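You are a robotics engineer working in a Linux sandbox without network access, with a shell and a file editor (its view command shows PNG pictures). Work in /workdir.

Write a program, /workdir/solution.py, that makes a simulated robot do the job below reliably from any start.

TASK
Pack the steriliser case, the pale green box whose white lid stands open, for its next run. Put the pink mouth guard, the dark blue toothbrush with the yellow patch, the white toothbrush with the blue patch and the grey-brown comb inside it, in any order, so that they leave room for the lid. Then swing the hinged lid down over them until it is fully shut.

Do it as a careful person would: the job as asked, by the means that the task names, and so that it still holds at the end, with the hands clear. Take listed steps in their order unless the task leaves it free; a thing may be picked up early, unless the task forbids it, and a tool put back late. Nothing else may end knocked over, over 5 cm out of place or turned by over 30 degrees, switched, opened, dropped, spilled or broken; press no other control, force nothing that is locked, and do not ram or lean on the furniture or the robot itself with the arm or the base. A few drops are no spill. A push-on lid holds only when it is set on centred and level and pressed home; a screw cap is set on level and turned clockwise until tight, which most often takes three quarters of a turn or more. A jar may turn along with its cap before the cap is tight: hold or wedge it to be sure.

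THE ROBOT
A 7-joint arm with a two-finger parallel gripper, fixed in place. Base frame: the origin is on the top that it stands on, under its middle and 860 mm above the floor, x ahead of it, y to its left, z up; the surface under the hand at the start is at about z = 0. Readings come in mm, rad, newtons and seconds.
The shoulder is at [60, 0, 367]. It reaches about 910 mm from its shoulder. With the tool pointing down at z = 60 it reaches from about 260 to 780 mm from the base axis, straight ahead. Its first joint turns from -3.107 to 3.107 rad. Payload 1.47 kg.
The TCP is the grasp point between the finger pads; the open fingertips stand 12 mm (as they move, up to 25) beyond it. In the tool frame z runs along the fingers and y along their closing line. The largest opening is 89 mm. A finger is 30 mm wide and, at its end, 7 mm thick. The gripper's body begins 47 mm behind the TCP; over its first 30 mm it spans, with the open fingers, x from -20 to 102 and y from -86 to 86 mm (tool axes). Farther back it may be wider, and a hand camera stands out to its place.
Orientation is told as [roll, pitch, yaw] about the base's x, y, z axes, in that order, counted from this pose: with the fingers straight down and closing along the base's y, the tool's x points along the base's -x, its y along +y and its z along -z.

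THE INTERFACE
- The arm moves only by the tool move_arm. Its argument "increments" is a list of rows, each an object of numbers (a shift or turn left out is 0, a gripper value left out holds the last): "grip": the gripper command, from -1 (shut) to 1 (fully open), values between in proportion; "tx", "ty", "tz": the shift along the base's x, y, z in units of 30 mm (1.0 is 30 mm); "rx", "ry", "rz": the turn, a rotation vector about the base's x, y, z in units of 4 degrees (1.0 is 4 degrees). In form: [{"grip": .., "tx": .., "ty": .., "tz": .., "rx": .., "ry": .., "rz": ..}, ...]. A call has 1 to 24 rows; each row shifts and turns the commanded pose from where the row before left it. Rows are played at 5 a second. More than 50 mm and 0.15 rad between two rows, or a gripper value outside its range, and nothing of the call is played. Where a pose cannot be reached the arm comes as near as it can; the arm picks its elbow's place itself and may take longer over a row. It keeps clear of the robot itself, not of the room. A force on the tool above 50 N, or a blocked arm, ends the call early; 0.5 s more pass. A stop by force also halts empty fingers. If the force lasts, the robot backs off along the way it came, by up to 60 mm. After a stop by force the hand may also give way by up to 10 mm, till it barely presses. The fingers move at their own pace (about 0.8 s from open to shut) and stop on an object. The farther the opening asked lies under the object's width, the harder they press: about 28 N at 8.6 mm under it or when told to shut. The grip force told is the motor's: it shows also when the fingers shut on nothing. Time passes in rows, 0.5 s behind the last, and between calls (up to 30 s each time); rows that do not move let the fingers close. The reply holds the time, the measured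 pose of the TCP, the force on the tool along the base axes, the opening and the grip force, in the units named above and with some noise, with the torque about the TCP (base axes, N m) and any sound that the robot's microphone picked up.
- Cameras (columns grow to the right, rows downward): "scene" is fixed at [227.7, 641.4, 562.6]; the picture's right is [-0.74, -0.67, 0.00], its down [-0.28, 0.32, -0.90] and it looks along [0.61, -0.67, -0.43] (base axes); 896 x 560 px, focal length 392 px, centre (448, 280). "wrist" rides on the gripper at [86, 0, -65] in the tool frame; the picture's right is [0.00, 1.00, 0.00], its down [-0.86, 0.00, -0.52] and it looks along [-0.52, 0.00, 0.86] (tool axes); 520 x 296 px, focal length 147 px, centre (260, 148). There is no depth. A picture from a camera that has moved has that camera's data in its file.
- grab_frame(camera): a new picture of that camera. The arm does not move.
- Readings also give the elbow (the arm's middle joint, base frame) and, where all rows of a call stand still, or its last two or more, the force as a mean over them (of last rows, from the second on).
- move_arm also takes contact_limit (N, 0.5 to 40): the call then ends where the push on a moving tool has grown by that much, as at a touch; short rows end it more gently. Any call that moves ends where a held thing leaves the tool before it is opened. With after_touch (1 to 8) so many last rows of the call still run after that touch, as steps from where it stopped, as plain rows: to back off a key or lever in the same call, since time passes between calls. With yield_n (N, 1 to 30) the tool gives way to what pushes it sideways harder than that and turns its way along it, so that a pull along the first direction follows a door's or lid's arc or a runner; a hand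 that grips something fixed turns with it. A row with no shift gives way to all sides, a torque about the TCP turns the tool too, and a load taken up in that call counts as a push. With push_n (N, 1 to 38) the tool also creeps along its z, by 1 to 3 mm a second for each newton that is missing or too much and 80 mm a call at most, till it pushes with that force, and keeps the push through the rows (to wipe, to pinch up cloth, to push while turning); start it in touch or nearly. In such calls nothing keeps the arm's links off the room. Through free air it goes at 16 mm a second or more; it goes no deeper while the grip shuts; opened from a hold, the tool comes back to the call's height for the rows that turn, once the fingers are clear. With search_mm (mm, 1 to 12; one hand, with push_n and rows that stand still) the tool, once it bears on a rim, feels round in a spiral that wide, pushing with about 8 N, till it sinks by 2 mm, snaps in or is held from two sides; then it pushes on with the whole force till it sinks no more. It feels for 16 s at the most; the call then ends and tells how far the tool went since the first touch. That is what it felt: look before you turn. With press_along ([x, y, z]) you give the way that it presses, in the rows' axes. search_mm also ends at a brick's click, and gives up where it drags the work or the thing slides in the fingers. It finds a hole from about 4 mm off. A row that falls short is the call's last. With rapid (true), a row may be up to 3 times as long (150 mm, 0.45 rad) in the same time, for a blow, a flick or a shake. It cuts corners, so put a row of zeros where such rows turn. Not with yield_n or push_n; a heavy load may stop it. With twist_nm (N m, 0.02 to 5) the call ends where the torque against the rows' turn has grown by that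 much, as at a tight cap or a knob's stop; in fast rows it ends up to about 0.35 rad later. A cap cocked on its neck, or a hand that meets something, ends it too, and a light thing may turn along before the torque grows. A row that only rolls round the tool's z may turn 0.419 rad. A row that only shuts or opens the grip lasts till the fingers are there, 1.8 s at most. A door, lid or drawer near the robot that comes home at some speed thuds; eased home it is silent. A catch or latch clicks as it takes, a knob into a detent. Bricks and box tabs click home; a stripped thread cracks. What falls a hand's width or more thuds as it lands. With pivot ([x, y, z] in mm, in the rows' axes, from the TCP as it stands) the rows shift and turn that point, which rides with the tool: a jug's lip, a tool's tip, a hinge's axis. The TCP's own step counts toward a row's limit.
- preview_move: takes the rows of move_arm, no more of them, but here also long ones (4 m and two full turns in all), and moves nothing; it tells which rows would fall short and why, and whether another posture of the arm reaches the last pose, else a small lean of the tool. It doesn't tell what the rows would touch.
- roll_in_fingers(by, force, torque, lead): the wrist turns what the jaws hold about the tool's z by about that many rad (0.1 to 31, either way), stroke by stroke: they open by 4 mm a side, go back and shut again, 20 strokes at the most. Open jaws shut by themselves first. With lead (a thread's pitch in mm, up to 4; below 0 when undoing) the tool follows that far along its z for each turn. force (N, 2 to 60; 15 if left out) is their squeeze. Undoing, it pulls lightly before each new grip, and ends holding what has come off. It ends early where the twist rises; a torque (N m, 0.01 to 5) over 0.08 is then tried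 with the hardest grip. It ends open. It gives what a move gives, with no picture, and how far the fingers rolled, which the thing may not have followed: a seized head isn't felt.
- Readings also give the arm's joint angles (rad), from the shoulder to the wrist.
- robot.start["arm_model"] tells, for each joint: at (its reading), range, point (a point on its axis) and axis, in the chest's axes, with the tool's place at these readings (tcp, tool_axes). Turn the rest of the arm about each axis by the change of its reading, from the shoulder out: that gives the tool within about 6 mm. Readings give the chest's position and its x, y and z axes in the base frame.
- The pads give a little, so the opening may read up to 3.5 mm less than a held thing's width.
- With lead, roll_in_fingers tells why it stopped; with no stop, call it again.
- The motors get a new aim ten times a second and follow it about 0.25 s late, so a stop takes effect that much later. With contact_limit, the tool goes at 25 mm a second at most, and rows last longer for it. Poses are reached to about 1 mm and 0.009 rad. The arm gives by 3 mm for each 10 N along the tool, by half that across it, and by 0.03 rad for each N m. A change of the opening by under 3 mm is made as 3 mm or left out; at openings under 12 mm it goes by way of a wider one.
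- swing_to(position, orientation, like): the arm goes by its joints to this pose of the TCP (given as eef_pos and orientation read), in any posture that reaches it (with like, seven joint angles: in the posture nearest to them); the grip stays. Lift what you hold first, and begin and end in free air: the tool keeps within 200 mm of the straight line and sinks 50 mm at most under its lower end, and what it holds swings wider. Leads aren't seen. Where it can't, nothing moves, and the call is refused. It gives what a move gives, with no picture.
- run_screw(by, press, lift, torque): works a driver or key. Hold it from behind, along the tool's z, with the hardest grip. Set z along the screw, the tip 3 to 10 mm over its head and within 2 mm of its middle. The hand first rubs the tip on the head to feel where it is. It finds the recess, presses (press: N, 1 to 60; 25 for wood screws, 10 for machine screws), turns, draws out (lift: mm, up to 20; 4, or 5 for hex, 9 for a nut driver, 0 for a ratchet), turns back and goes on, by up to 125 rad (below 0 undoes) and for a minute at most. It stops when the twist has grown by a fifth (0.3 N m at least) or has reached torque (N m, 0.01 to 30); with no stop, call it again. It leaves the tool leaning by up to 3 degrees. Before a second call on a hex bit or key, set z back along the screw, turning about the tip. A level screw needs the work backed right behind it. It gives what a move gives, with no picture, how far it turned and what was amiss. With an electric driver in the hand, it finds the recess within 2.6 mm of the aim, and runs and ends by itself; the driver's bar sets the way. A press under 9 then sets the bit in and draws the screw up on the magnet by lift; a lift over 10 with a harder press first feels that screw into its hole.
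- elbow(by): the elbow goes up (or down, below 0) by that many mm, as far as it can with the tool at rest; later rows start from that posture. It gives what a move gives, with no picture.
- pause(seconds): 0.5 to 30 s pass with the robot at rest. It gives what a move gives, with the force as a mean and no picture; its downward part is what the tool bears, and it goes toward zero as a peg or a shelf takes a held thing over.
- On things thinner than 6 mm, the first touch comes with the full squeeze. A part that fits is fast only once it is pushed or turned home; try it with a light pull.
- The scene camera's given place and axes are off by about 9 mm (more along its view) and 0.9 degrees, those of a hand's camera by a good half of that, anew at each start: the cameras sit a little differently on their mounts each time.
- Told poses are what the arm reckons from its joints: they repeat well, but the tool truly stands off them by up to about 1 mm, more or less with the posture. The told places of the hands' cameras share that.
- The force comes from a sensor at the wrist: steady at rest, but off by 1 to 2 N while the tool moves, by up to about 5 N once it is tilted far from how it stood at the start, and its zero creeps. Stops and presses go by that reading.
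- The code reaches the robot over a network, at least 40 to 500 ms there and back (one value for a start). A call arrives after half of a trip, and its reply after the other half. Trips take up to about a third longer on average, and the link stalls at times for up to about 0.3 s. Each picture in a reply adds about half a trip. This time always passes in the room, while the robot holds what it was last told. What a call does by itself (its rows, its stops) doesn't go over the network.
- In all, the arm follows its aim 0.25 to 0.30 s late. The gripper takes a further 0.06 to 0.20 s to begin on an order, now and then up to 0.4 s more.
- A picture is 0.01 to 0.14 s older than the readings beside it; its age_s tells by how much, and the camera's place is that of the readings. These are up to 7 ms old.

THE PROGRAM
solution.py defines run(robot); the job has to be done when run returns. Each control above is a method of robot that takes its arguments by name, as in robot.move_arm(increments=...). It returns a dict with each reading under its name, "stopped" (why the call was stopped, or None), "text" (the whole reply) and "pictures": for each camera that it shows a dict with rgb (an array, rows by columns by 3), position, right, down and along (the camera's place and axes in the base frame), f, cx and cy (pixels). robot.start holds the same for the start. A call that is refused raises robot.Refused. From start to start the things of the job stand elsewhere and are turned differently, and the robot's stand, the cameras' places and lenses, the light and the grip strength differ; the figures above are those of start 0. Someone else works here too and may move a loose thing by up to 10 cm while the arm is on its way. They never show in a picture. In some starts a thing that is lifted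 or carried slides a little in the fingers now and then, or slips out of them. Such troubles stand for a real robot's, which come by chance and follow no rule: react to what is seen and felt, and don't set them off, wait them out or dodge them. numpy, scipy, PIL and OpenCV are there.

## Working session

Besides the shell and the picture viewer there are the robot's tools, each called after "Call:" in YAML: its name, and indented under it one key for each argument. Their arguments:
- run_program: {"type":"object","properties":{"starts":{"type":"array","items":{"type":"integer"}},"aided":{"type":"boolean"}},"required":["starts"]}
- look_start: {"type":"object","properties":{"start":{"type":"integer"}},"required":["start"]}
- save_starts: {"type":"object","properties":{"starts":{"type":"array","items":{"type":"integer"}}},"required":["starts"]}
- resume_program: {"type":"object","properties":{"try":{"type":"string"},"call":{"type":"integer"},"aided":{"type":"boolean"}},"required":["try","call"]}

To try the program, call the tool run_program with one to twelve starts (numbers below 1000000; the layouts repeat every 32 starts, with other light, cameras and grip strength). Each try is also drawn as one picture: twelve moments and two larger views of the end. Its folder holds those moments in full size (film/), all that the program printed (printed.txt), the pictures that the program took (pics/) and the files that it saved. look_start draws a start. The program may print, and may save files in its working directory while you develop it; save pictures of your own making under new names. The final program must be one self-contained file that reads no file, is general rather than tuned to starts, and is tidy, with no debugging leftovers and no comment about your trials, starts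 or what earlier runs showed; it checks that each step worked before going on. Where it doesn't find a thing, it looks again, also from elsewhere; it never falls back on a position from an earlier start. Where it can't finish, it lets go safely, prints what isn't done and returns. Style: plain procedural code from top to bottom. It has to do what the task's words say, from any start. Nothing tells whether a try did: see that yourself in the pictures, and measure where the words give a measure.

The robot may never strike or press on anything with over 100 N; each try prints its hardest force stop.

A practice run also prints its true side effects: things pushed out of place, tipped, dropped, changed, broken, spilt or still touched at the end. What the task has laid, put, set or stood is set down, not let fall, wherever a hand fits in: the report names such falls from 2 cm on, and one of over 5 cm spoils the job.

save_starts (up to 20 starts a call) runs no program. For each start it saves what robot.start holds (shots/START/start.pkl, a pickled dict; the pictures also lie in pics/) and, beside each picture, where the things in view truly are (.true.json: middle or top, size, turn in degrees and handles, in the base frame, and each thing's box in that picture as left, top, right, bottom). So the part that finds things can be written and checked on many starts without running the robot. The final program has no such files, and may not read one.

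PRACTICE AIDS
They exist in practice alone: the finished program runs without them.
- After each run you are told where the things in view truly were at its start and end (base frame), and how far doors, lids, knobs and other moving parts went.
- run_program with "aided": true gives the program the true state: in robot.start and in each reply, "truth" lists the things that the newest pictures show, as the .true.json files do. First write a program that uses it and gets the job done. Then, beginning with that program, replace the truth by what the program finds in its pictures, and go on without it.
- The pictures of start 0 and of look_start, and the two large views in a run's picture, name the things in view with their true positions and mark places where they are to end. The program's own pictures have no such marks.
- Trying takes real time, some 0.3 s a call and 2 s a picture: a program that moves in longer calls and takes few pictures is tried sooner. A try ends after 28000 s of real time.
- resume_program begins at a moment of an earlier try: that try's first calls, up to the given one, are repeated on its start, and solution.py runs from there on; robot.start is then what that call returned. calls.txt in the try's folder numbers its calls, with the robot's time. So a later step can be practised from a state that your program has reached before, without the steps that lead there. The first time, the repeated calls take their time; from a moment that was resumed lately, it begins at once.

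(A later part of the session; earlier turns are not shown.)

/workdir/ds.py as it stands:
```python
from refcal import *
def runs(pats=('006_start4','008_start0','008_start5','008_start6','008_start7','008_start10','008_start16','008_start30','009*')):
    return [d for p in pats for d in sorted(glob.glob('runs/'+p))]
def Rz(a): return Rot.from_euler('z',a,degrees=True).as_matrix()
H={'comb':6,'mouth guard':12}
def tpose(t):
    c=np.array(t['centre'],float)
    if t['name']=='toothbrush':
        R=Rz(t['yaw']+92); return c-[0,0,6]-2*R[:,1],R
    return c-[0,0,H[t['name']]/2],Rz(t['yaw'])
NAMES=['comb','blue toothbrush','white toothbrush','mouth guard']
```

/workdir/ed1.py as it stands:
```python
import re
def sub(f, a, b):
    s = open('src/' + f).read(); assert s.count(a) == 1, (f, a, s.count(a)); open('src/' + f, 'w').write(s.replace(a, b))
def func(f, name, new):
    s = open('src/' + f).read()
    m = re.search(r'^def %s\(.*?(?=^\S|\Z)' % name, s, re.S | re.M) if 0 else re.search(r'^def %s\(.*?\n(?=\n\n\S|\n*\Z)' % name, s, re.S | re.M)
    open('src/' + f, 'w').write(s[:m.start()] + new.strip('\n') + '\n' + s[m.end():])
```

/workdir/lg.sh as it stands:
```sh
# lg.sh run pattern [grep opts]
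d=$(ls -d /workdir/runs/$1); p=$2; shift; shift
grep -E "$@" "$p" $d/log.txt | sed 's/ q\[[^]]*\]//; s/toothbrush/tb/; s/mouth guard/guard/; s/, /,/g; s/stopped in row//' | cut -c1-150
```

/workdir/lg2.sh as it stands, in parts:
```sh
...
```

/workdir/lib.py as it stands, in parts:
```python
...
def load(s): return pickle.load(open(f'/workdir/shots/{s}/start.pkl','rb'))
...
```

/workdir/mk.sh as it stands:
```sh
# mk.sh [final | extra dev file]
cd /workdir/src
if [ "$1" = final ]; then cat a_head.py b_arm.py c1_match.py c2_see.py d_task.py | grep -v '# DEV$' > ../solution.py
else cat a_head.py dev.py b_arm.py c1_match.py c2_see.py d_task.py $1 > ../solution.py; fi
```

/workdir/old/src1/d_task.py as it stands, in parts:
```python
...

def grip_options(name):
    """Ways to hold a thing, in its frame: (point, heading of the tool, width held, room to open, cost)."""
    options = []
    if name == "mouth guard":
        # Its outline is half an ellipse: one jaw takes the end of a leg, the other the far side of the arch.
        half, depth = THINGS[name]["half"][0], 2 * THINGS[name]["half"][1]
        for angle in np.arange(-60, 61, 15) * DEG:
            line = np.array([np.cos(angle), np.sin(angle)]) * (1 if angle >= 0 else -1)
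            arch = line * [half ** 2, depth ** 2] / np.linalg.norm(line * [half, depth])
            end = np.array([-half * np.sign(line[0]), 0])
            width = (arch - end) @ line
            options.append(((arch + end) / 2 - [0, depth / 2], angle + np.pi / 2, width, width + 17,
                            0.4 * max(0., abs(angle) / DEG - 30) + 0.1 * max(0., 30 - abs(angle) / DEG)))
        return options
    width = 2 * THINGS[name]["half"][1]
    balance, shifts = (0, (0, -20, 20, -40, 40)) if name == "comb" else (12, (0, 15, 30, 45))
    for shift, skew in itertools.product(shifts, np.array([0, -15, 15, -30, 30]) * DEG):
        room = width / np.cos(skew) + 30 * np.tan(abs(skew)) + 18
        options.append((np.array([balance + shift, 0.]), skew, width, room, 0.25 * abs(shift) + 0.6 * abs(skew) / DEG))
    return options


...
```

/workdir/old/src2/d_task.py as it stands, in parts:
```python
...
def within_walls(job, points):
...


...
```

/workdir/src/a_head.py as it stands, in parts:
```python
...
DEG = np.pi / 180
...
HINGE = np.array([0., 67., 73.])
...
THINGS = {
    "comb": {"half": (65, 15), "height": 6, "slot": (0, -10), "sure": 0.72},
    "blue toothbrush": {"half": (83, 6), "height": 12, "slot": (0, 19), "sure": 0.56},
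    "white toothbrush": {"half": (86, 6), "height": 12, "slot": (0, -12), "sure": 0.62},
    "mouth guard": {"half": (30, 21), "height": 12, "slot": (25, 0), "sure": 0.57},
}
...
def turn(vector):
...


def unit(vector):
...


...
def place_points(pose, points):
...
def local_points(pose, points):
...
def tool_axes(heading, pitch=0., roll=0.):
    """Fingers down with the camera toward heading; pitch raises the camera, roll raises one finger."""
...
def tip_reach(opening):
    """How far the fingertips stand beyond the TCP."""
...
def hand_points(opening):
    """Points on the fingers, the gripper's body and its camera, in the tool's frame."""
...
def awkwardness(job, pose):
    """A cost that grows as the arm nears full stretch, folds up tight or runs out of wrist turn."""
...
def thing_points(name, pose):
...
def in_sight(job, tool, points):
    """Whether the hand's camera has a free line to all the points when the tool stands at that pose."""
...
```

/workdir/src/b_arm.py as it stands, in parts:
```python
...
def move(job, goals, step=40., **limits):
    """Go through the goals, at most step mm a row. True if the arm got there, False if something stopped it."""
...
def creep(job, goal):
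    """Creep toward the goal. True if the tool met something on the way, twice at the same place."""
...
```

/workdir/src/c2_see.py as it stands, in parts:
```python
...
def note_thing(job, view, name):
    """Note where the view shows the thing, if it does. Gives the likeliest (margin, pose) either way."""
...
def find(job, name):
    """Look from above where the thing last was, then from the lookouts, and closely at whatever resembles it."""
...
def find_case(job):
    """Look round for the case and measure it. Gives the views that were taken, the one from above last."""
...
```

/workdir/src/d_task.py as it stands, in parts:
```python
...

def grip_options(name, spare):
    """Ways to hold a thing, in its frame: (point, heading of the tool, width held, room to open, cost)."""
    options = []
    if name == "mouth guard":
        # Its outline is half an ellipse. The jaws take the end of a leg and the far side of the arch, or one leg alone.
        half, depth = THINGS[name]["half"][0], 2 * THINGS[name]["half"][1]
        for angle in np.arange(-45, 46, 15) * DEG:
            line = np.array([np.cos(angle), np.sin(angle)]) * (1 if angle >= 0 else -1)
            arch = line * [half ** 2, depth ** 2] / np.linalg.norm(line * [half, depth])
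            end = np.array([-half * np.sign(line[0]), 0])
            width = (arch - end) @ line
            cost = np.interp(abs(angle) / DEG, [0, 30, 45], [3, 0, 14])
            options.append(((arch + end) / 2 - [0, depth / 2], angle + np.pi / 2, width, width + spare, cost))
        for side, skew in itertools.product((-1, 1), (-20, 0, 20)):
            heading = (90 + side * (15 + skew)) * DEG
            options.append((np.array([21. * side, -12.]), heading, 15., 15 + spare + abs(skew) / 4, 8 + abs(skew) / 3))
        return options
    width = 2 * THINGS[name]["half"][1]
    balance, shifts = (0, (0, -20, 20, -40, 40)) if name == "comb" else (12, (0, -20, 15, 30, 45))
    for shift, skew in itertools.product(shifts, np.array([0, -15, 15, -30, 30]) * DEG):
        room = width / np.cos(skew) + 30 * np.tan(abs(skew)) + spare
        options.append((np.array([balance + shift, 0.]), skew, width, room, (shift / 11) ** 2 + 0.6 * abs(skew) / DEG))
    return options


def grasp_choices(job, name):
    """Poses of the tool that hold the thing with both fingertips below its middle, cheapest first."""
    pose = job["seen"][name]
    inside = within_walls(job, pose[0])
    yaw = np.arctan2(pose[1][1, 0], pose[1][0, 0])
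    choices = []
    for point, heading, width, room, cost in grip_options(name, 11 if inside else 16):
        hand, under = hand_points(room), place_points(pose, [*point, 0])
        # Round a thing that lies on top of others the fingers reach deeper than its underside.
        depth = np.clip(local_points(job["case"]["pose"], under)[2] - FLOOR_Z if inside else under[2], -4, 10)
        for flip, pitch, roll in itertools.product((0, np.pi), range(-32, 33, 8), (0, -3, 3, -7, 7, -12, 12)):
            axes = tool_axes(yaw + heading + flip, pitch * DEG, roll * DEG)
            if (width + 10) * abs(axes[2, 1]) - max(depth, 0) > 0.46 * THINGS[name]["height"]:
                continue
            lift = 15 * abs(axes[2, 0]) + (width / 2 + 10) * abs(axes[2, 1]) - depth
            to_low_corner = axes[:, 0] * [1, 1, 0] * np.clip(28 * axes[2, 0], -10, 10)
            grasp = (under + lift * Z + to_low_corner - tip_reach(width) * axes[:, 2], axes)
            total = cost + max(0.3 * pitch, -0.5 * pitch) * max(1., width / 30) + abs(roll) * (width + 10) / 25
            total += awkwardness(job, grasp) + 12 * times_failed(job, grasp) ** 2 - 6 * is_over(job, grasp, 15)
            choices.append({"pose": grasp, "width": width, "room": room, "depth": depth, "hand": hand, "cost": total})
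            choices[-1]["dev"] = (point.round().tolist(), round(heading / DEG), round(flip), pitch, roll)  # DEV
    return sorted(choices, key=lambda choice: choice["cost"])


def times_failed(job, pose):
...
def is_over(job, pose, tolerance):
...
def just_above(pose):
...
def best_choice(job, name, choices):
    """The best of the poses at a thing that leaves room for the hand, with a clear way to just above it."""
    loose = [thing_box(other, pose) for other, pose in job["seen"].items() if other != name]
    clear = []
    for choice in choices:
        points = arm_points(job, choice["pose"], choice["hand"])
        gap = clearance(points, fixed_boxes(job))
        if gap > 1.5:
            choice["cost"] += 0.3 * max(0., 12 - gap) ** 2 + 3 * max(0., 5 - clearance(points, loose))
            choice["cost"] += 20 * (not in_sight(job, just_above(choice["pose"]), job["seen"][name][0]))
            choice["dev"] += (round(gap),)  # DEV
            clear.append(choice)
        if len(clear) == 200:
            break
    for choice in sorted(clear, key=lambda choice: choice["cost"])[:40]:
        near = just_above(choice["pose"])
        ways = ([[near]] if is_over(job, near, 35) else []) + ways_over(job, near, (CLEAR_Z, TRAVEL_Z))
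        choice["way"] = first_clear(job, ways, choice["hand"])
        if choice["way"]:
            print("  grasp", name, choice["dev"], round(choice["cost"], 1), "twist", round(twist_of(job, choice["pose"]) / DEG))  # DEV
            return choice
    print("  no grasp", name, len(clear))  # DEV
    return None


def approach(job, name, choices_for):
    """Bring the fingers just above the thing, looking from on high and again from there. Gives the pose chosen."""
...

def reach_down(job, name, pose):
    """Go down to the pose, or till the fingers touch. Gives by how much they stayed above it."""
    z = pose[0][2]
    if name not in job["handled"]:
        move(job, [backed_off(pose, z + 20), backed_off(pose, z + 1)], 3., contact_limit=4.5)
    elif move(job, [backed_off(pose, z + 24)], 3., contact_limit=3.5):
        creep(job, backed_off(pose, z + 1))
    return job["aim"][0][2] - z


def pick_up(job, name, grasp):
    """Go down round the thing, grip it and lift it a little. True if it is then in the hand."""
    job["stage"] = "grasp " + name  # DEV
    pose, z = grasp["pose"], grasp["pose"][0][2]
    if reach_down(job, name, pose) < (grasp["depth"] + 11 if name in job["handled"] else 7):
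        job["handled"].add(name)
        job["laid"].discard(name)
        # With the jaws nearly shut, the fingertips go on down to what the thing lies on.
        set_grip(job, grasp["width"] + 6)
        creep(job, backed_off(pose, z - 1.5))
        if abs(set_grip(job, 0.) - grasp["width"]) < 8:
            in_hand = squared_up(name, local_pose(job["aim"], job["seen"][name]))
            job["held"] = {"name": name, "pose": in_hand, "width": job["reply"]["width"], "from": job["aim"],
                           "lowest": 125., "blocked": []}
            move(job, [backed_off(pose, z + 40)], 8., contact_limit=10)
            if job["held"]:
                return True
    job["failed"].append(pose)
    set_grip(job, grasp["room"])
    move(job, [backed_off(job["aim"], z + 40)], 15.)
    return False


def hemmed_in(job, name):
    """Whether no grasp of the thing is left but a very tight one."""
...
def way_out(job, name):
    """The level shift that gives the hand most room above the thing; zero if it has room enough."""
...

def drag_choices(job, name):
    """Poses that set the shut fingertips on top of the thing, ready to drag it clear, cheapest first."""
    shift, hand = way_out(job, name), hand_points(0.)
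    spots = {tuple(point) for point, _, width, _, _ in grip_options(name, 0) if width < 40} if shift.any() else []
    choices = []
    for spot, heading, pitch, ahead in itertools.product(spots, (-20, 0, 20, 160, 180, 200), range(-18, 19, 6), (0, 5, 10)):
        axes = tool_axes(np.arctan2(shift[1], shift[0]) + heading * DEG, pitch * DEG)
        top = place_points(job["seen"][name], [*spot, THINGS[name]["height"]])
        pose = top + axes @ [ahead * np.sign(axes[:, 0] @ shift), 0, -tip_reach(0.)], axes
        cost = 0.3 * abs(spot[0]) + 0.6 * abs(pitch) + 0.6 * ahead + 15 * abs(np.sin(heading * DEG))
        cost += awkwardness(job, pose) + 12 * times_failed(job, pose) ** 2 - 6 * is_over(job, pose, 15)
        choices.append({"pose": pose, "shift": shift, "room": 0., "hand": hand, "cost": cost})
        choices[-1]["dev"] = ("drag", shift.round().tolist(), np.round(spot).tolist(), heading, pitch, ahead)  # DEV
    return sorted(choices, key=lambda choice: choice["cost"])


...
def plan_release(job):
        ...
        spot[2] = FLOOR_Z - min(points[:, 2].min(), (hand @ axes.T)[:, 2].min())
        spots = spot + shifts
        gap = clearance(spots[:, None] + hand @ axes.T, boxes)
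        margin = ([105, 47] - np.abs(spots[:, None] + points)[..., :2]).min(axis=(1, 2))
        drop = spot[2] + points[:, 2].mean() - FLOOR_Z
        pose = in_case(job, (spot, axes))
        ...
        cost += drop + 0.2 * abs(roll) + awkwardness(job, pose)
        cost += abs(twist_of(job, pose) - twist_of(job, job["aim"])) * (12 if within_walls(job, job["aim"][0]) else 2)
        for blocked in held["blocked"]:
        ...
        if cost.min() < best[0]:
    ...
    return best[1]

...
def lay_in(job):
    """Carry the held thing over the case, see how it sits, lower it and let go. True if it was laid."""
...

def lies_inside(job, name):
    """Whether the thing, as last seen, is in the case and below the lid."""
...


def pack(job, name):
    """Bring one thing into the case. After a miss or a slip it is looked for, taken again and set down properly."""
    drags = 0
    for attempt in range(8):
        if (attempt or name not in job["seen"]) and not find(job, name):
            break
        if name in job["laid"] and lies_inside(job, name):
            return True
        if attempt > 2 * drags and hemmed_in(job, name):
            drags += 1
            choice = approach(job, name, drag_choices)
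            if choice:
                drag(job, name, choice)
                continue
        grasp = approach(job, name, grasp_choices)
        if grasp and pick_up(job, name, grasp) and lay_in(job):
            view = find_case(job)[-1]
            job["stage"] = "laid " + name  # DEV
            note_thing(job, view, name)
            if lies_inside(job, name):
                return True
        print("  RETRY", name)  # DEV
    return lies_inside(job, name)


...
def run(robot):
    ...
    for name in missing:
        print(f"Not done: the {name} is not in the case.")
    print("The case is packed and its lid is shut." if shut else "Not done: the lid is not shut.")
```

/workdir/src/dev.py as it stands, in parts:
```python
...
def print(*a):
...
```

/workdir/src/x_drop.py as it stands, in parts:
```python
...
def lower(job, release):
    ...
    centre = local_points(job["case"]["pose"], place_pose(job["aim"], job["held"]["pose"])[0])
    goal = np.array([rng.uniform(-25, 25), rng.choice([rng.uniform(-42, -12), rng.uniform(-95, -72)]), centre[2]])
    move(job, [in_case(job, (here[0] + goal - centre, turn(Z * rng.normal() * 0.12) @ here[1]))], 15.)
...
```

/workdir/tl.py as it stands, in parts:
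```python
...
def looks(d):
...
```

```bash
cd /workdir && sh lg2.sh 020_start6 | grep -B4 "DROP guard"; cat > e.py <<'E'
from ed1 import *
f='d_task.py'
sub(f, '''            choices.append({"pose": grasp, "width": width, "room": room, "depth": depth, "hand": hand, "cost": total})
''', '''            choices.append({"pose": grasp, "near": just_above(grasp), "room": room, "hand": hand, "cost": total,
                            "width": width, "depth": depth})
''')
sub(f, 'def grip_options(name, spare):', 'def grip_options(name):')
sub(f, '''    options = []
    if name == "mouth guard":''', '''    options, spare = [], 16
    if name == "mouth guard":''')
sub(f, 'grip_options(name, 11 if inside else 16)', 'grip_options(name)')
sub(f, 'in_sight(job, just_above(choice["pose"]), ', 'in_sight(job, choice["near"], ')
sub(f, 'near = just_above(choice["pose"])', 'near = choice["near"]')
func(f, 'reach_down', '''
def reach_down(job, name, choice):
    """Go down to the chosen pose, or till the fingers touch. Gives by how much they stayed above it."""
    position, axes = choice["pose"]
    high, low = [(position + share * (choice["near"][0] - position), axes) for share in (0.75, 0.03)]
    if name not in job["handled"]:
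        move(job, [high, low], 3., contact_limit=4.5)
    elif move(job, [high], 3., contact_limit=3.5):
        creep(job, low)
    return job["aim"][0][2] - position[2]
''')
sub(f, 'if reach_down(job, name, pose) < (', 'if reach_down(job, name, grasp) < (')
func(f, 'drag_choices', '''
def rake_choices(job, name):
    """Poses that set the shut fingertips behind the thing, or else on it, ready to rake it clear; cheapest first."""
    pose, shift, hand = job["seen"][name], way_out(job, name), hand_points(0.)
    out, side = unit(shift), unit(np.cross(Z, shift))
    choices = []
    for share in (0, -0.3, 0.3, -0.6, 0.6) if shift.any() else ():
        spot = place_points(pose, share * THINGS[name]["half"][0] * X)
        body = thing_points(name, pose) - spot
        far_edge = spot + out * (body[np.abs(body @ side) < 15] @ out).min()
        for heading, lean, behind in itertools.product((-90, 90, -70, 70, -110, 110), (0, 15, 27, 36), (13, 9, 6, 2, -6)):
            axes = turn(side * lean * DEG) @ tool_axes(np.arctan2(out[1], out[0]) + heading * DEG)
            tool = far_edge - behind * out + 0.1 * lean * Z - tip_reach(0.) * axes[:, 2], axes
            cost = 8 * abs(share) + 0.15 * lean + 0.2 * abs(abs(heading) - 90) + 2.5 * (13 - behind)
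            cost += awkwardness(job, tool) + 12 * times_failed(job, tool) ** 2 - 6 * is_over(job, tool, 15)
            choices.append({"pose": tool, "near": (tool[0] + 25 * Z, axes), "room": 0., "hand": hand, "cost": cost,
                            "shift": shift})
            choices[-1]["dev"] = ("rake", shift.round().tolist(), share, heading, lean, behind)  # DEV
    return sorted(choices, key=lambda choice: choice["cost"])
''')
func(f, 'drag', '''
def rake(job, name, choice):
    """Slide the thing, under a light touch, to where the jaws fit round it."""
    job["stage"] = "drag " + name  # DEV
    job["handled"].add(name)
    if reach_down(job, name, choice) < 22:
        move(job, [(job["aim"][0] + choice["shift"], job["aim"][1])], 2.5, push_n=2.5, press_along=[0, 0, -1])
    job["failed"].append(choice["pose"])
    move(job, [just_above(job["aim"])], 15.)
''')
func(f, 'lies_inside', '''
def is_packed(job, name):
    """Whether the thing, as last seen, is in the case: laid there, or fallen in and below the lid."""
    heights = local_points(job["case"]["pose"], thing_points(name, job["seen"][name]))[:, 2]
    return within_walls(job, job["seen"][name][0]) and (name in job["laid"] or heights.max() < HINGE[2])
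''')
func(f, 'pack', '''
def pack(job, name):
    """Bring one thing into the case. After a miss or a slip it is looked for and taken again. True if it is in."""
    raked = 0
    for attempt in range(8):
        if (attempt or name not in job["seen"]) and (not find(job, name) or is_packed(job, name)):
            break
        if attempt > 1.5 * raked and hemmed_in(job, name):
            raked += 1
            choice = approach(job, name, rake_choices)
            if choice:
                rake(job, name, choice)
                continue
        grasp = approach(job, name, grasp_choices)
        if grasp and pick_up(job, name, grasp) and lay_in(job):
            view = find_case(job)[-1]
            job["stage"] = "laid " + name  # DEV
            note_thing(job, view, name)
            if is_packed(job, name):
                break
        print("  RETRY", name)  # DEV
    return name in job["seen"] and within_walls(job, job["seen"][name][0])
''')
sub(f, '''        print(f"Not done: the {name} is not in the case.")
''', '''        print(f"Not done: the {name} is not in the case.")
    for name in sorted(set(THINGS) - set(missing) - job["laid"]):
        print(f"Not done: the {name} fell into the case instead of being set down.")
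''')
sub(f, '(12 if within_walls(job, job["aim"][0]) else 2)', '(12 if within_walls(job, job["aim"][0]) else 2)')
sub('x_drop.py', 'rng.choice([rng.uniform(-42, -12), rng.uniform(-95, -72)])', 'rng.uniform(-92, -72) - (THINGS[name]["half"][1] - 6) * 1.3')
E
./py e.py; sh mk.sh x_drop.py
```

```text
  RETRY guard
  see#45 near: guard 0.12 [190,-78,6] [165,0,0] err [1,-1,0] t0
  grasp guard ([-21,-12],75,3,0,12,23) 23.4
    z29w31 z29w21 z28w21T z28w21T z28w14 z68w14
  DROP guard [ -5. -40. 106.]
```

Call:
run_program:
  starts: [3,8,9,13]
  aided: true

```text
start 3: the program ran to its end; ended at 1196 s after 476 calls; force stops 0; side effects: towel hoop was pushed out of place; picture: runs/022_start3/film.png
truly, at the start (base frame, mm): mouth guard middle [252.0, 179.0, 6.0], turned -67.0 degrees; UV steriliser middle [491.0, 138.0, 35.0], turned 129.0 degrees; toothbrush middle [383.0, 314.0, 6.0], turned -47.0 degrees; toothbrush middle [315.0, 334.0, 6.0], turned -47.0 degrees; comb middle [130.0, 310.0, 3.0], turned -132.0 degrees; UV steriliser lid middle [427.0, 86.0, 145.0], turned to 100.1 degrees (shut 0.0, open 105.0)
truly, at the end (base frame, mm): UV steriliser middle [489.0, 136.0, 35.0], turned 129.0 degrees; UV steriliser lid middle [494.0, 140.0, 76.0], turned to -0.0 degrees (shut 0.0, open 105.0); UV steriliser cord middle [511.0, 29.0, 21.0]; gold ring middle [573.0, 304.0, 3.0], turned -135.0 degrees; ultrasonic bath start button middle [742.0, 270.0, 55.0], slid to -0.0 (shut 0.0, open 3.0); UV steriliser plug middle [615.0, -49.0, 22.0], turned -132.0 degrees; silver bangle middle [679.0, 325.0, 4.0], turned -135.0 degrees; red gel nail stand middle [339.0, 14.0, 13.0], turned -135.0 degrees; ultrasonic bath lid middle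 [830.0, 231.0, 114.0], turned to -0.0 degrees (shut 0.0, open 105.0); ultrasonic bath middle [827.0, 235.0, 55.0], turned -135.0 degrees; water jug middle [643.0, 474.0, 73.0], turned 115.0 degrees; nail lamp start button middle [438.0, -184.0, 94.0], slid to -0.0 (shut 0.0, open 3.0); nail lamp middle [437.0, -182.0, 46.0], turned -135.0 degrees; teal gel nail stand middle [233.0, -21.0, 13.0], turned -135.0 degrees; ultrasonic bath plug middle [929.0, 61.0, 130.0], turned -135.0 degrees
truly, parts that move: UV steriliser lid turns from 0 (shut) to 105 (open) degrees: 100.1 at the start, -0 to 100.4 on the way, -0 at the end; UV steriliser start button slides from 0 (shut) to 3 (open) mm: -0 at the start, -0 to -0 on the way, -0 at the end; ultrasonic bath start button slides from 0 (shut) to 3 (open) mm: -0 at the start, -0 to -0 on the way, -0 at the end; ultrasonic bath lid turns from 0 (shut) to 105 (open) degrees: -0 at the start, -0 to -0 on the way, -0 at the end; nail lamp start button slides from 0 (shut) to 3 (open) mm: -0 at the start, -0 to -0 on the way, -0 at the end
The comb slipped out of the fingers.
Not done: the comb fell into the case instead of being set down.
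The case is packed and its lid is shut.

start 8: the program ran to its end; ended at 910 s after 456 calls; force stops 0; side effects: none; picture: runs/022_start8/film.png
truly, at the start (base frame, mm): mouth guard middle [286.0, 383.0, 6.0], turned -154.0 degrees; UV steriliser middle [462.0, 112.0, 35.0], turned 145.0 degrees; toothbrush middle [348.0, 278.0, 6.0], turned -47.0 degrees; toothbrush middle [280.0, 299.0, 6.0], turned -47.0 degrees; comb middle [394.0, 537.0, 3.0], turned 41.0 degrees; UV steriliser lid middle [414.0, 45.0, 145.0], turned to 100.1 degrees (shut 0.0, open 105.0); UV steriliser start button middle [464.0, 193.0, 35.0], slid to -0.0 (shut 0.0, open 3.0); UV steriliser cord middle [476.0, -3.0, 18.0]; red gel nail stand middle [304.0, -21.0, 13.0], turned -135.0 degrees; gold ring middle [537.0, 269.0, 3.0], turned -135.0 degrees; brass hoop middle [594.0, 198.0, 3.0], turned -135.0 degrees; nail lamp start button middle [403.0, -219.0, 94.0], slid to -0.0 (shut 0.0, open 3.0)
truly, at the end (base frame, mm): mouth guard middle [440.0, 122.0, 35.0], turned 84.0 degrees; UV steriliser middle [462.0, 112.0, 35.0], turned 145.0 degrees; toothbrush middle [537.0, 218.0, 6.0], turned -134.0 degrees; toothbrush middle [472.0, 115.0, 29.0], turned -123.0 degrees; comb middle [469.0, 115.0, 21.0], turned -28.0 degrees; UV steriliser lid middle [414.0, 45.0, 145.0], turned to 100.2 degrees (shut 0.0, open 105.0); UV steriliser start button middle [464.0, 193.0, 35.0], slid to -0.0 (shut 0.0, open 3.0); gold ring middle [542.0, 272.0, 3.0], turned -130.0 degrees; water jug middle [608.0, 439.0, 73.0], turned 115.0 degrees; brass hoop middle [605.0, 209.0, 3.0], turned -136.0 degrees; silver bangle middle [643.0, 290.0, 4.0], turned -135.0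 degrees; ultrasonic bath start button middle [733.0, 255.0, 55.0], slid to -0.0 (shut 0.0, open 3.0); ultrasonic bath lid middle [818.0, 209.0, 114.0], turned to -0.0 degrees (shut 0.0, open 105.0); UV steriliser cord middle [476.0, -3.0, 18.0]; ultrasonic bath middle [815.0, 212.0, 55.0], turned -140.0 degrees; UV steriliser plug middle [580.0, -84.0, 22.0], turned -133.0 degrees
truly, parts that move: UV steriliser lid turns from 0 (shut) to 105 (open) degrees: 100.1 at the start, 100.1 to 100.2 on the way, 100.2 at the end; UV steriliser start button slides from 0 (shut) to 3 (open) mm: -0 at the start, -0 to -0 on the way, -0 at the end; nail lamp start button slides from 0 (shut) to 3 (open) mm: -0 at the start, -0 to -0 on the way, -0 at the end; ultrasonic bath start button slides from 0 (shut) to 3 (open) mm: -0 at the start, -0 to -0 on the way, -0 at the end; ultrasonic bath lid turns from 0 (shut) to 105 (open) degrees: -0 at the start, -0 to -0 on the way, -0 at the end; nail drawer slides from 0 (shut) to 400 (open) mm: 0 at the start, 0 to 0 on the way, 0 at the end
Not done: the blue toothbrush is not in the case.
Not done: the lid is not shut.

start 9: the program ran to its end; ended at 963 s after 410 calls; force stops 1, the hardest at 99 N; side effects: comb was dropped, not set down; comb was let fall 10 cm into its place; picture: runs/022_start9/film.png
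truly, at the start (base frame, mm): mouth guard middle [177.0, 355.0, 6.0], turned 71.0 degrees; UV steriliser middle [469.0, 179.0, 35.0], turned 164.0 degrees; toothbrush middle [383.0, 314.0, 6.0], turned -47.0 degrees; toothbrush middle [315.0, 334.0, 6.0], turned -47.0 degrees; comb middle [367.0, 463.0, 3.0], turned 59.0 degrees; UV steriliser lid middle [446.0, 98.0, 145.0], turned to 100.7 degrees (shut 0.0, open 105.0)
truly, at the end (base frame, mm): UV steriliser middle [469.0, 176.0, 35.0], turned 164.0 degrees; comb middle [513.0, 252.0, 3.0], turned -18.0 degrees; UV steriliser lid middle [470.0, 183.0, 76.0], turned to -0.0 degrees (shut 0.0, open 105.0); UV steriliser start button middle [444.0, 253.0, 35.0], slid to -0.0 (shut 0.0, open 3.0); gold ring middle [573.0, 307.0, 3.0], turned -135.0 degrees; brass hoop middle [629.0, 233.0, 3.0], turned -135.0 degrees; UV steriliser cord middle [499.0, 36.0, 10.0]; ultrasonic bath start button middle [741.0, 270.0, 55.0], slid to -0.0 (shut 0.0, open 3.0); silver bangle middle [679.0, 325.0, 4.0], turned -135.0 degrees; water jug middle [644.0, 473.0, 73.0], turned 113.0 degrees; red gel nail stand middle [339.0, 14.0, 13.0], turned -135.0 degrees; UV steriliser plug middle [608.0, -36.0, 21.0], turned -112.0 degrees; ultrasonic bath lid middle [829.0, 231.0, 114.0], turned to -0.0 degrees (shut 0.0, open 105.0); ultrasonic bath middle [826.0, 235.0, 55.0], turned -135.0 degrees; teal gel nail stand middle [233.0, -21.0, 13.0], turned -135.0 degrees; nail lamp start button middle [438.0, -184.0, 94.0], slid to -0.0 (shut 0.0, open 3.0)
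truly, parts that move: UV steriliser lid turns from 0 (shut) to 105 (open) degrees: 100.7 at the start, -0 to 101 on the way, -0 at the end; UV steriliser start button slides from 0 (shut) to 3 (open) mm: -0 at the start, -0 to -0 on the way, -0 at the end; ultrasonic bath start button slides from 0 (shut) to 3 (open) mm: -0 at the start, -0 to -0 on the way, -0 at the end; nail lamp start button slides from 0 (shut) to 3 (open) mm: -0 at the start, -0 to -0 on the way, -0 at the end; ultrasonic bath lid turns from 0 (shut) to 105 (open) degrees: -0 at the start, -0 to -0 on the way, -0 at the end; wax warmer dial turns from 0 (shut) to 240 (open) degrees: 0 at the start, 0 to 0 on the way, 0 at the end; battery charger switch turns from 0 (shut) to 20 (open) degrees: 0 at the start, 0 to 0 on the way, 0 at the end
Not done: the comb fell into the case instead of being set down.
The case is packed and its lid is shut.

start 13: the program ran to its end; ended at 781 s after 341 calls; force stops 0; side effects: none; picture: runs/022_start13/film.png
truly, at the start (base frame, mm): mouth guard middle [269.0, -27.0, 6.0], turned 19.0 degrees; UV steriliser middle [551.0, -322.0, 35.0], turned 170.0 degrees; toothbrush middle [593.0, -49.0, 6.0], turned -92.0 degrees; toothbrush middle [559.0, 14.0, 6.0], turned -92.0 degrees; comb middle [451.0, 94.0, 3.0], turned 14.0 degrees; UV steriliser lid middle [536.0, -403.0, 145.0], turned to 100.1 degrees (shut 0.0, open 105.0)
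truly, at the end (base frame, mm): UV steriliser middle [551.0, -323.0, 35.0], turned 170.0 degrees; UV steriliser lid middle [552.0, -316.0, 76.0], turned to -0.0 degrees (shut 0.0, open 105.0); UV steriliser start button middle [519.0, -248.0, 35.0], slid to -0.0 (shut 0.0, open 3.0); UV steriliser cord middle [517.0, -415.0, 43.0]; brass hoop middle [710.0, -280.0, 3.0], turned -180.0 degrees; UV steriliser plug middle [500.0, -470.0, 22.0], turned -180.0 degrees; gold ring middle [720.0, -190.0, 3.0], turned -180.0 degrees; red gel nail stand middle [350.0, -230.0, 13.0], turned -180.0 degrees; ultrasonic bath start button middle [815.0, -333.0, 55.0], slid to -0.0 (shut 0.0, open 3.0); ultrasonic bath lid middle [850.0, -423.0, 114.0], turned to -0.0 degrees (shut 0.0, open 105.0); nail lamp start button middle [280.0, -440.0, 94.0], slid to -0.0 (shut 0.0, open 3.0); silver bangle middle [810.0, -250.0, 4.0], turned 180.0 degrees; nail lamp middle [280.0, -438.0, 46.0], turned -180.0 degrees; ultrasonic bath middle [850.0, -419.0, 55.0], turned -180.0 degrees; teal gel nail stand middle [250.0, -180.0, 13.0], turned -180.0 degrees; water jug middle [890.0, -120.0, 73.0], turned 70.0 degrees
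truly, parts that move: UV steriliser lid turns from 0 (shut) to 105 (open) degrees: 100.1 at the start, -0 to 100.4 on the way, -0 at the end; UV steriliser start button slides from 0 (shut) to 3 (open) mm: -0 at the start, -0 to -0 on the way, -0 at the end; nail lamp start button slides from 0 (shut) to 3 (open) mm: -0 at the start, -0 to -0 on the way, -0 at the end; ultrasonic bath start button slides from 0 (shut) to 3 (open) mm: -0 at the start, -0 to -0 on the way, -0 at the end; ultrasonic bath lid turns from 0 (shut) to 105 (open) degrees: -0 at the start, -0 to -0 on the way, -0 at the end; wax warmer dial turns from 0 (shut) to 240 (open) degrees: 0 at the start, 0 to 0 on the way, 0 at the end; battery drawer slides from 0 (shut) to 400 (open) mm: 0 at the start, 0 to 0 on the way, 0 at the end
The case is packed and its lid is shut.
```

```bash
cd /workdir; grep -B5 -A2 "STOP" runs/022_start9/log.txt | cut -c1-260 | sed 's/, /,/g'; echo; sh lg.sh 022_start9 "DROP comb|lost: comb" | head -8; echo; sh lg.sh 022_start3 "DROP comb|lost: comb|slipped|left the" | head -8; cat > t1.py <<'E'
import pickle
L=pickle.load(open('runs/022_start3/looks.pkl','rb'))
for i,l in enumerate(L):
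    for t in l['truth']:
        if 'towel' in t['name']: print(i,round(l['clock']),l['stage'],[round(x) for x in l['eef_pos']],t['name'],t['centre'],t.get('size'))
E
./py t1.py | head
```

```text
  see#15 lost: comb -0.09 [548,269,73] [-19,0,0] err [28,26,70] t0
   t166 lost comb p[535,244,191] e0.7 w88.3 F[-0.1,0.3,-0.3] q[0.7,0.4,-0.3,2.0,0.1,0.8,1.0]  
  see#16 lost: comb -0.05 [399,324,3] [49,0,0] err [-20,133,0] t0
   t176 lost comb p[536,245,191] e0.9 w88.3 F[0.4,-0.3,0.1] q[0.4,0.4,0.1,2.0,-0.0,0.8,-1.0]  
  see#17 lost: comb -0.01 [866,-26,3] [-133,0,0] err [-39,449,0] t0
   t185 lost comb p[799,-4,190] e29.5 w88.3 F[-1.5,0.6,0.6] q[0.1,0.9,-0.2,1.1,0.2,0.9,-0.2]  STOP stopped in row 13: the force on the tool passed its limit at 99 N (the readings are from after the stop); the commanded pose is now the measured one
   t187 lost comb p[775,18,189] e1.8 w88.3 F[0.1,0.0,-0.4] q[0.2,0.9,-0.2,1.3,0.2,0.8,-0.3]  
   t191 lost comb p[468,164,290] e0.8 w88.3 F[0.1,0.0,0.1] q[0.4,-0.3,-0.0,2.6,-0.0,0.4,0.0]  
--
  see#26 lost: comb -0.09 [526,278,73] [163,0,0] err [-5,-27,70] t0
   t283 lost comb p[599,0,290] e0.6 w88.3 F[0.1,0.1,-0.1] q[0.2,0.2,-0.2,1.9,0.1,0.9,-0.0]  
  see#27 lost: comb -0.06 [333,346,3] [-138,0,0] err [72,-190,0] t0
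   t294 lost comb p[154,531,290] e0.9 w88.3 F[0.1,-0.1,-0.2] q[1.0,0.2,0.4,1.9,-0.1,0.9,0.1]  
  see#28 lost: comb -0.08 [428,330,82] [-27,10,3] err [-122,33,58] t0
   t306 lost comb p[422,-211,284] e42.1 w88.3 F[0.1,-0.1,-0.4] q[0.1,-0.2,-0.6,2.4,-0.1,0.9,-0.0]  STOP stopped in row 24: the arm was blocked (hand on something outside); the commanded pose is now the measured one
   t307 lost comb p[414,-185,290] e0.3 w88.3 F[-0.1,-0.1,-0.3] q[0.1,-0.3,-0.5,2.4,-0.2,0.9,-0.0]  
   t311 lost comb p[223,-436,288] e117.7 w88.3 F[0.0,0.0,-1.1] q[-0.3,-0.0,-0.9,2.2,-0.0,0.9,-0.1]  STOP stopped in row 11: the arm was blocked; the commanded pose is now the measured one
   t312 lost comb p[230,-426,288] e36.7 w88.3 F[0.0,-0.2,-0.2] q[-0.3,-0.1,-0.9,2.2,-0.1,0.9,-0.1]  STOP stopped in row 3: the arm was blocked; the commanded pose is now the measured one
  grasp blue toothbrush ([27.0,0.0],0,0,0,0,13) 1.9 twist 1
   t315 hover blue toothbrush p[230,-426,288] e0.5 w28.5 F[0.0,-0.1,-0.3] q[-0.3,-0.1,-0.9,2.2,-0.1,0.9,-0.1]  
   t316 hover blue toothbrush p[231,-418,288] e768.1 w28.5 F[-0.1,0.0,-0.4] q[-0.3,-0.1,-0.9,2.2,-0.1,0.9,-0.1]  STOP stopped in row 2: the arm was blocked; the commanded pose is now the measured one
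   t318 hover blue toothbrush p[231,-427,288] e0.6 w28.5 F[-0.1,0.1,-0.4] q[-0.3,-0.1,-0.9,2.2,-0.1,0.9,-0.1]  
  see#29 hover: blue toothbrush -0.16 [289,-357,6] [51,0,0] err [-580,-351,0] t90

  DROP comb [ -23. -102.  103.]
  see#6 lost: comb -0.09 [515,278,73] [-15,0,0] err [-4,25,70] t0
  see#7 lost: comb -0.09 [329,350,3] [45,0,0] err [-63,199,0] t0
  see#8 lost: comb -0.05 [401,320,3] [-135,0,0] err [31,-126,0] t0
  see#9 lost: comb -0.07 [512,283,80] [162,7,0] err [1,-29,77] t0
  see#10 lost: comb -0.03 [460,192,59] [-72,36,6] err [0,-61,77] t0
  see#11 lost: comb 0.01 [535,244,73] [-17,0,0] err [24,-2,70] t0
  see#13 lost: comb -0.06 [403,317,3] [-134,0,0] err [30,-124,0] t0

  DROP comb [ 21. -92. 103.]
  see#5 lost: comb -0.00 [550,210,3] [135,0,0] err [-3,1,0] t0
  see#6 lost: comb -0.01 [550,210,3] [136,0,0] err [-3,2,0] t0
  see#7 lost: comb -0.06 [358,331,23] [-172,21,5] err [155,-134,94] t0
  see#8 lost: comb 0.10 [555,222,3] [-45,0,0] err [-2,11,0] t0
  see#13 lost: comb 0.22 [566,219,3] [136,0,0] err [-1,1,0] t0
  see#17 lost: comb 0.20 [595,223,3] [136,0,0] err [-2,0,0] t0
  see#20 lost: comb 0.20 [592,221,3] [134,0,0] err [-2,0,0] t0
```

```bash
cd /workdir; grep "STOP" runs/022_start3/log.txt | grep -v "left the" | cut -c1-70 | head -5; sh lg.sh 022_start3 "lost: comb|slipped|left the|laid: comb" | sed -n 8,14p;  sh lg.sh 022_start9 "lost: comb" | tail -3; cat vz.py | head -50; cat > m1.py <<'E'
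import cv2, glob, numpy as np
def pics(r): return sorted(glob.glob('runs/%s/pics/*wrist.png'%r),key=lambda f:int(f.split('/')[-1].split('_')[0]))
a=pics('022_start9'); b=pics('022_start3'); print(a[:2])
o=1 if a[0].split('/')[-1].startswith('000') else 0
ims=[cv2.imread(f) for f in (a[6+o],a[7+o],a[8+o],a[15+o],b[5+o],b[6+o])]
cv2.imwrite('v/m.jpg',np.vstack([np.hstack(ims[:3]),np.hstack(ims[3:])]))
E
./py m1.py
```

```text
  see#23 lost: comb 0.24 [592,221,3] [131,0,0] err [-1,1,0] t0
  see#26 lost: comb 0.21 [590,220,3] [131,0,0] err [-1,1,0] t0
The comb slipped out of the fingers.
  see#33 lost: comb -0.03 [467,130,22] [-61,0,0] err [-2,6,1] t0
  see#34 lost: comb -0.01 [464,125,22] [123,0,0] err [-1,0,1] t0
  see#35 lost: comb 0.09 [463,126,22] [123,0,0] err [0,0,1] t0
  see#27 lost: comb -0.06 [333,346,3] [-138,0,0] err [72,-190,0] t0
  see#28 lost: comb -0.08 [428,330,82] [-27,10,3] err [-122,33,58] t0
  see#73 lost: comb 0.13 [516,150,21] [163,0,0] err [-33,97,18] t0
from ds import *
import time
G={}
def loadsrc(*parts):
    exec(''.join(open(f'/workdir/src/{p}.py').read() for p in ('a_head','b_arm')+parts),G); return G
def fake_start(d):
    p=loadpic(d+'/pics/000_wrist.png'); s0=load(0)
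    mount=G['local_pose'](G['camera_pose'](s0['pictures']['wrist']),G['measured_pose'](s0))
    t=G['place_pose'](G['camera_pose'](p),mount)
    return {'pictures':{'wrist':p},'eef_pos':t[0],'orientation':Rot.from_matrix(t[1]@np.diag([-1,1,-1.])).as_euler('xyz')},mount
def fcal(d):
    l=[l for l in looks(d) if l['camera']=='wrist'][0]
    return G['camera_correction'](fake_start(d)[0],loadpic(l['file']))

def tcase(T):
    b,l=T['UV steriliser'],T['UV steriliser lid']; x=-np.array(l['axis'])
    R=Rz(np.degrees(np.arctan2(x[1],x[0])))@G['turn'](-G['Y']*x[2])
    return {'pose':(np.array(b['centre'])-35*R[:,2],R),'lid':np.radians(l['now'])}
def walk(d,stages):
    c=fcal(d)[1]; T={}; mount=fake_start(d)[1]
    for n,t in truth(int(d.split('start')[1])%32).items(): T[tname(t)]=t
    for l in looks(d):
        now={tname(t):t for t in l['truth']}; T.update(now)
        if l['camera']!='wrist' or l['stage'].split()[0] not in stages: continue
        p=loadpic(l['file']); l['tool']=G['place_pose'](G['camera_pose'](p),mount); l['c']=c
        yield l,dict(G['without_hand'](G['make_view'](p,c),l['tool'],l['width']),tool=l['tool']),dict(T),now
q=lambda x:np.percentile(x,[0,5,10,25,50,75,90,95,100]).round(2)
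def overlay(l,v,items,K=1):
    im=cv2.resize(loadpic(l['file'])['rgb'],None,fx=K,fy=K,interpolation=cv2.INTER_CUBIC)
    for n,pose in items:
        for cue in G['MODELS'][n][0]:
            for u in G['pixels_of'](v,G['local_points'](v['pose'],G['place_points'](pose,cue['points'][0]))):
                if abs(u).max()<2000: cv2.circle(im,tuple(int(a) for a in (u+.5)*K),1,(255,0,0) if 'quality' in cue else (0,255,0),-1)
    return im
def short(l): return l['file'][5:-10].replace('start','').replace('/pics','')
['runs/022_start9/pics/000_wrist.png', 'runs/022_start9/pics/005_wrist.png']
```

View /workdir/v/m.jpg

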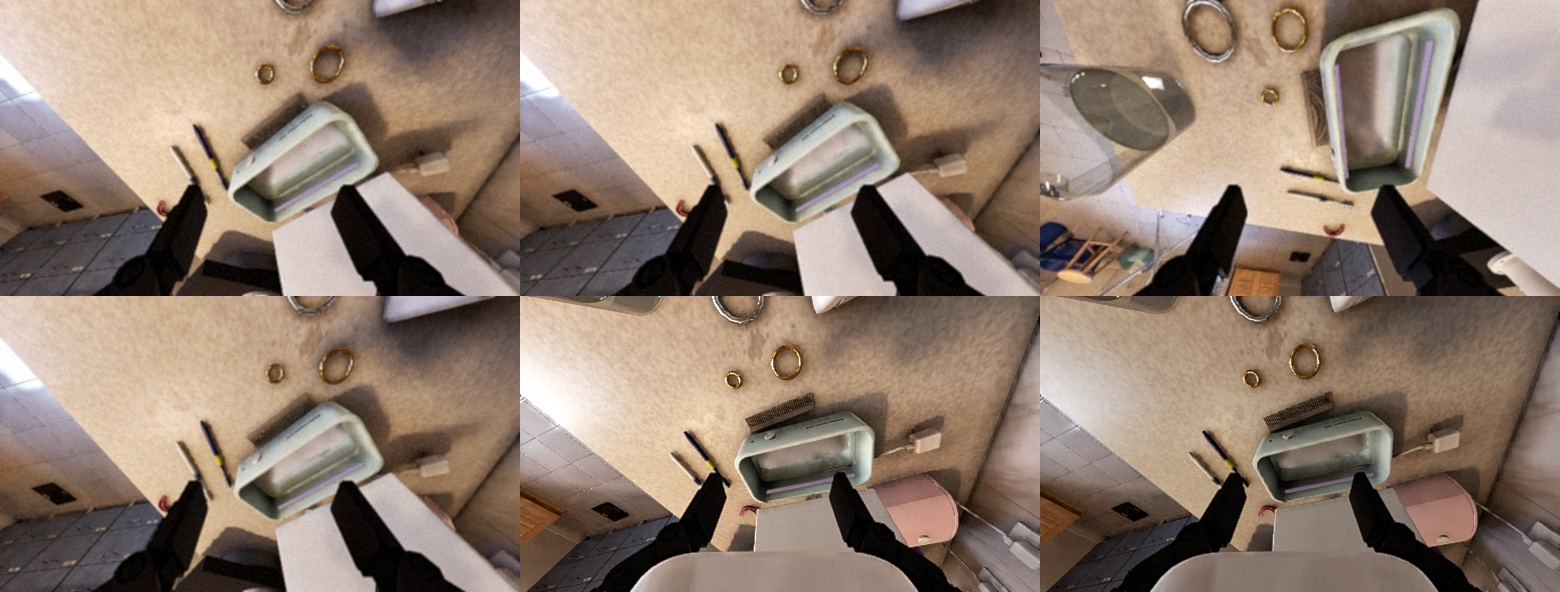

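```bash
cd /workdir && for s in 3 8 13; do echo == $s; sh lg2.sh 022_start$s | grep -v -E "RETRY|no grasp" | uniq | awk '/DROP/{d=1} d{print} /laid/{d=0}' | grep -v -E "laid|height" | sed "s/^ *//; s/near: //; s/see#//; s/'rake',/R/; s/grasp [a-z ]*//; s/\(z[0-9]*\)w0/\1/g" | awk '/^[0-9D]/{printf "\n"} {printf "%s | ", $0}' | cut -c1-175 | head -24; done
```

```text
== 3

DROP comb [ 21. -92. 103.] | 
12 comb -0.01 [550,212,3] [-43,0,0] err [1,0,0] t0 | (R[42,15,0],-0.3,-70,36,-6,5) 82.9 | z42 z31T z31T z31 z35 | 
16 comb 0.06 [570,219,7] [-44,0,-1] err [3,2,4] t0 | (R[30,5,0],0.6,90,27,13,7) 12.6 | z47 z30 z30T z30T z30 z59 | 
19 comb 0.17 [596,223,3] [135,0,0] err [-2,-1,0] t0 | ([-20,0],0,0,8,3,9) 9.6 | z50w45 z34w45 z33w45T z33w45T z34w36 z33w36T z33w36T z33 z33w45 z67w45 | 
22 comb 0.16 [590,224,3] [135,0,0] err [2,0,0] t0 | ([-20,0],0,3,-8,-3,6) 19.1 | z51w46 z34w46 z33w45T z33w46T z33w36 z34w36T z34w36T z33 z33w46 z68w46 | 
25 comb 0.16 [590,223,3] [132,0,0] err [2,0,0] t0 | ([0,0],0,3,0,-3,3) 26.1 | z48w45 z32w45 z31w45T z31w45T z32w35 z32w35T z32w35T z31 z32w45 z66w45 | 
28 comb 0.24 [590,221,3] [131,0,0] err [1,0,0] t0 | ([0,0],-30,3,32,-3,13) 28.2 | z52w67 z38w67 z30w67 z31w36 z30w36T z30w35T z30w35T z30w35 z70w35 | The comb slipped out of t
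37 blue tb 0.26 [385,312,6] [46,0,0] err [0,-3,0] t90 | ([12,0],0,0,0,0,17) -6 | z25w27 z26w17 z25w17T z25w17T z25w11 z64w11 | 
DROP blue tb [ 23. -75. 108.] | 
50 blue tb 0.31 [554,217,6] [-59,0,0] err [3,-1,0] t90 | ([12,0],-15,0,32,-12,3) 50.1 | z54w36 z39w36 z32w36T z32w36 z32w18 z32w18T z32w18T z33w10 z71w10 | 
DROP white tb [ 11. -87. 103.] | 
58 white tb 0.18 [533,218,6] [127,0,0] err [10,2,0] t87 | (R[34,29,0],0.6,-90,36,2,7) 40.6 | z43 z36T z36T z36 z37 | 
62 white tb 0.13 [572,240,6] [-57,0,0] err [-4,0,0] t87 | ([12,0],0,0,8,-7,15) 4 | z51w27 z34w27 z29w27T z29w27 z29w18 z29w18T z29w18T z29w11 z69w11 | 
DROP guard [  -2. -106.  103.] | 
70 guard 0.12 [606,197,6] [42,0,0]  | ([21,-12],105,3,0,0,15) 2.9 | z47w30 z30w30 z25w30 z25w20 z25w20T z25w20T z25w12 z66w12 | 
== 8

DROP comb [-10. -97. 103.] | 
8 comb 0.10 [523,186,3] [-43,0,0] err [-3,0,0] t0 | (R[19,23,0],0,-90,36,2,8) 31.8 | z42 z29T z29T z29 z58 | 
11 comb 0.23 [543,205,3] [-42,0,0] err [-1,1,0] t0 | ([0,0],-30,0,32,0,11) 23.6 | z52w68 z46w68T z36w68T z30w68 z30w36 z29w36T z29w36T z31w31 z69w31 | 
DROP blue tb [ 25. -83. 106.] | 
20 blue tb -0.06 [494,194,6] [-35,0,0] err [2,0,0] t90 | (R[39,22,0],0.6,-70,36,-6,8) 62.6 | z42 z37T z37T z26 z37 | 
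23 blue tb 0.31 [494,190,6] [-36,0,0] err [4,-2,0] t90 | (R[39,22,0],0.6,110,36,-6,8) 61.6 | z43 z37T z37T z26 z35 | 
27 blue tb 0.21 [493,190,6] [-37,0,0] err [2,-4,0] t90 | (R[39,22,0],0.3,110,36,-6,7) 64.4 | z42 z36T z36T z26 z55 | 
33 blue tb 0.24 [495,191,6] [-37,0,0] err [4,-1,0] t90 | (R[39,22,0],-0.6,-90,36,2,2) 63.7 | z43 z34T z34T z23 z53 | 
42 white tb 0.01 [283,296,6] [46,0,0] err [0,-4,0] t90 | ([27,0],0,0,16,0,69) 0.8 | z29w27 z29w17 z29w17T z29w17T z29w10 z68w10 | 
DROP white tb [ 17. -75. 104.] | 
46 white tb 0.22 [509,218,6] [-38,0,0] err [-2,5,0] t90 | ([-8,0],0,0,0,-12,12) 9 | z50w28 z33w28 z30w28T z29w28T z29w28 z29w17 z28w17T z28w17T z28w11 z68w11 | 
DROP guard [  16. -106.  103.] | 
56 guard 0.31 [502,264,6] [-82,0,0]  | ([-3,-8],120,0,0,0,41) -5.9 | z44w74 z27w74 z23w74T z22w74 z22w64 z21w64T z21w64T z22w59 z61w59 | 
== 13

DROP comb [ 15. -98. 103.] | 
11 comb 0.09 [553,-217,3] [4,0,0] err [-3,1,0] t0 | (R[15,26,0],0.6,-70,36,13,7) 14.5 | z42 z27T z27T z27 z56 | 
14 comb 0.19 [570,-193,3] [4,0,0] err [0,0,0] t0 | ([20,0],0,0,-8,-3,8) 11.3 | z50w45 z33w45 z28w45 z28w35 z28w36T z28w35T z28w30 z68w30 | 
DROP blue tb [-23. -87. 107.] | 
22 blue tb 0.27 [586,-234,6] [-22,0,0] err [-1,-2,0] t90 | (R[15,42,0],-0.6,-90,36,13,8) 9.6 | z42 z26 z24 z22 z52 | 
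25 blue tb 0.33 [593,-204,6] [-51,0,0] err [-5,-3,0] t90 | ([-8,0],0,0,16,0,14) 2.6 | z50w27 z34w27 z28w27T z28w27T z29w18 z29w17T z29w17T z29w11 z68w11 | 
DROP white tb [ -8. -83. 103.] | 
36 white tb 0.18 [575,-227,6] [-11,0,0] err [-2,2,0] t90 | (R[23,39,0],0.6,-70,36,9,8) 23.7 | z42 z32T z31T z32 z61 | 
39 white tb 0.37 [590,-199,6] [-3,0,0] err [-2,-2,0] t90 | ([12,0],0,0,0,-7,12) 0.5 | z50w27 z33w27 z28w27 z28w17 z27w17T z27w17T z27w11 z67w11 | 
DROP guard [  -9. -110.  103.] | 
48 guard 0.37 [667,-199,6] [-21,0,0] err [-1,1,0] t180 | ([3,-8],60,0,0,0,18) -5 | z44w74 z27w74 z22w74 z22w64 z20w64T z20w64T z22w59 z61w59 | 
```

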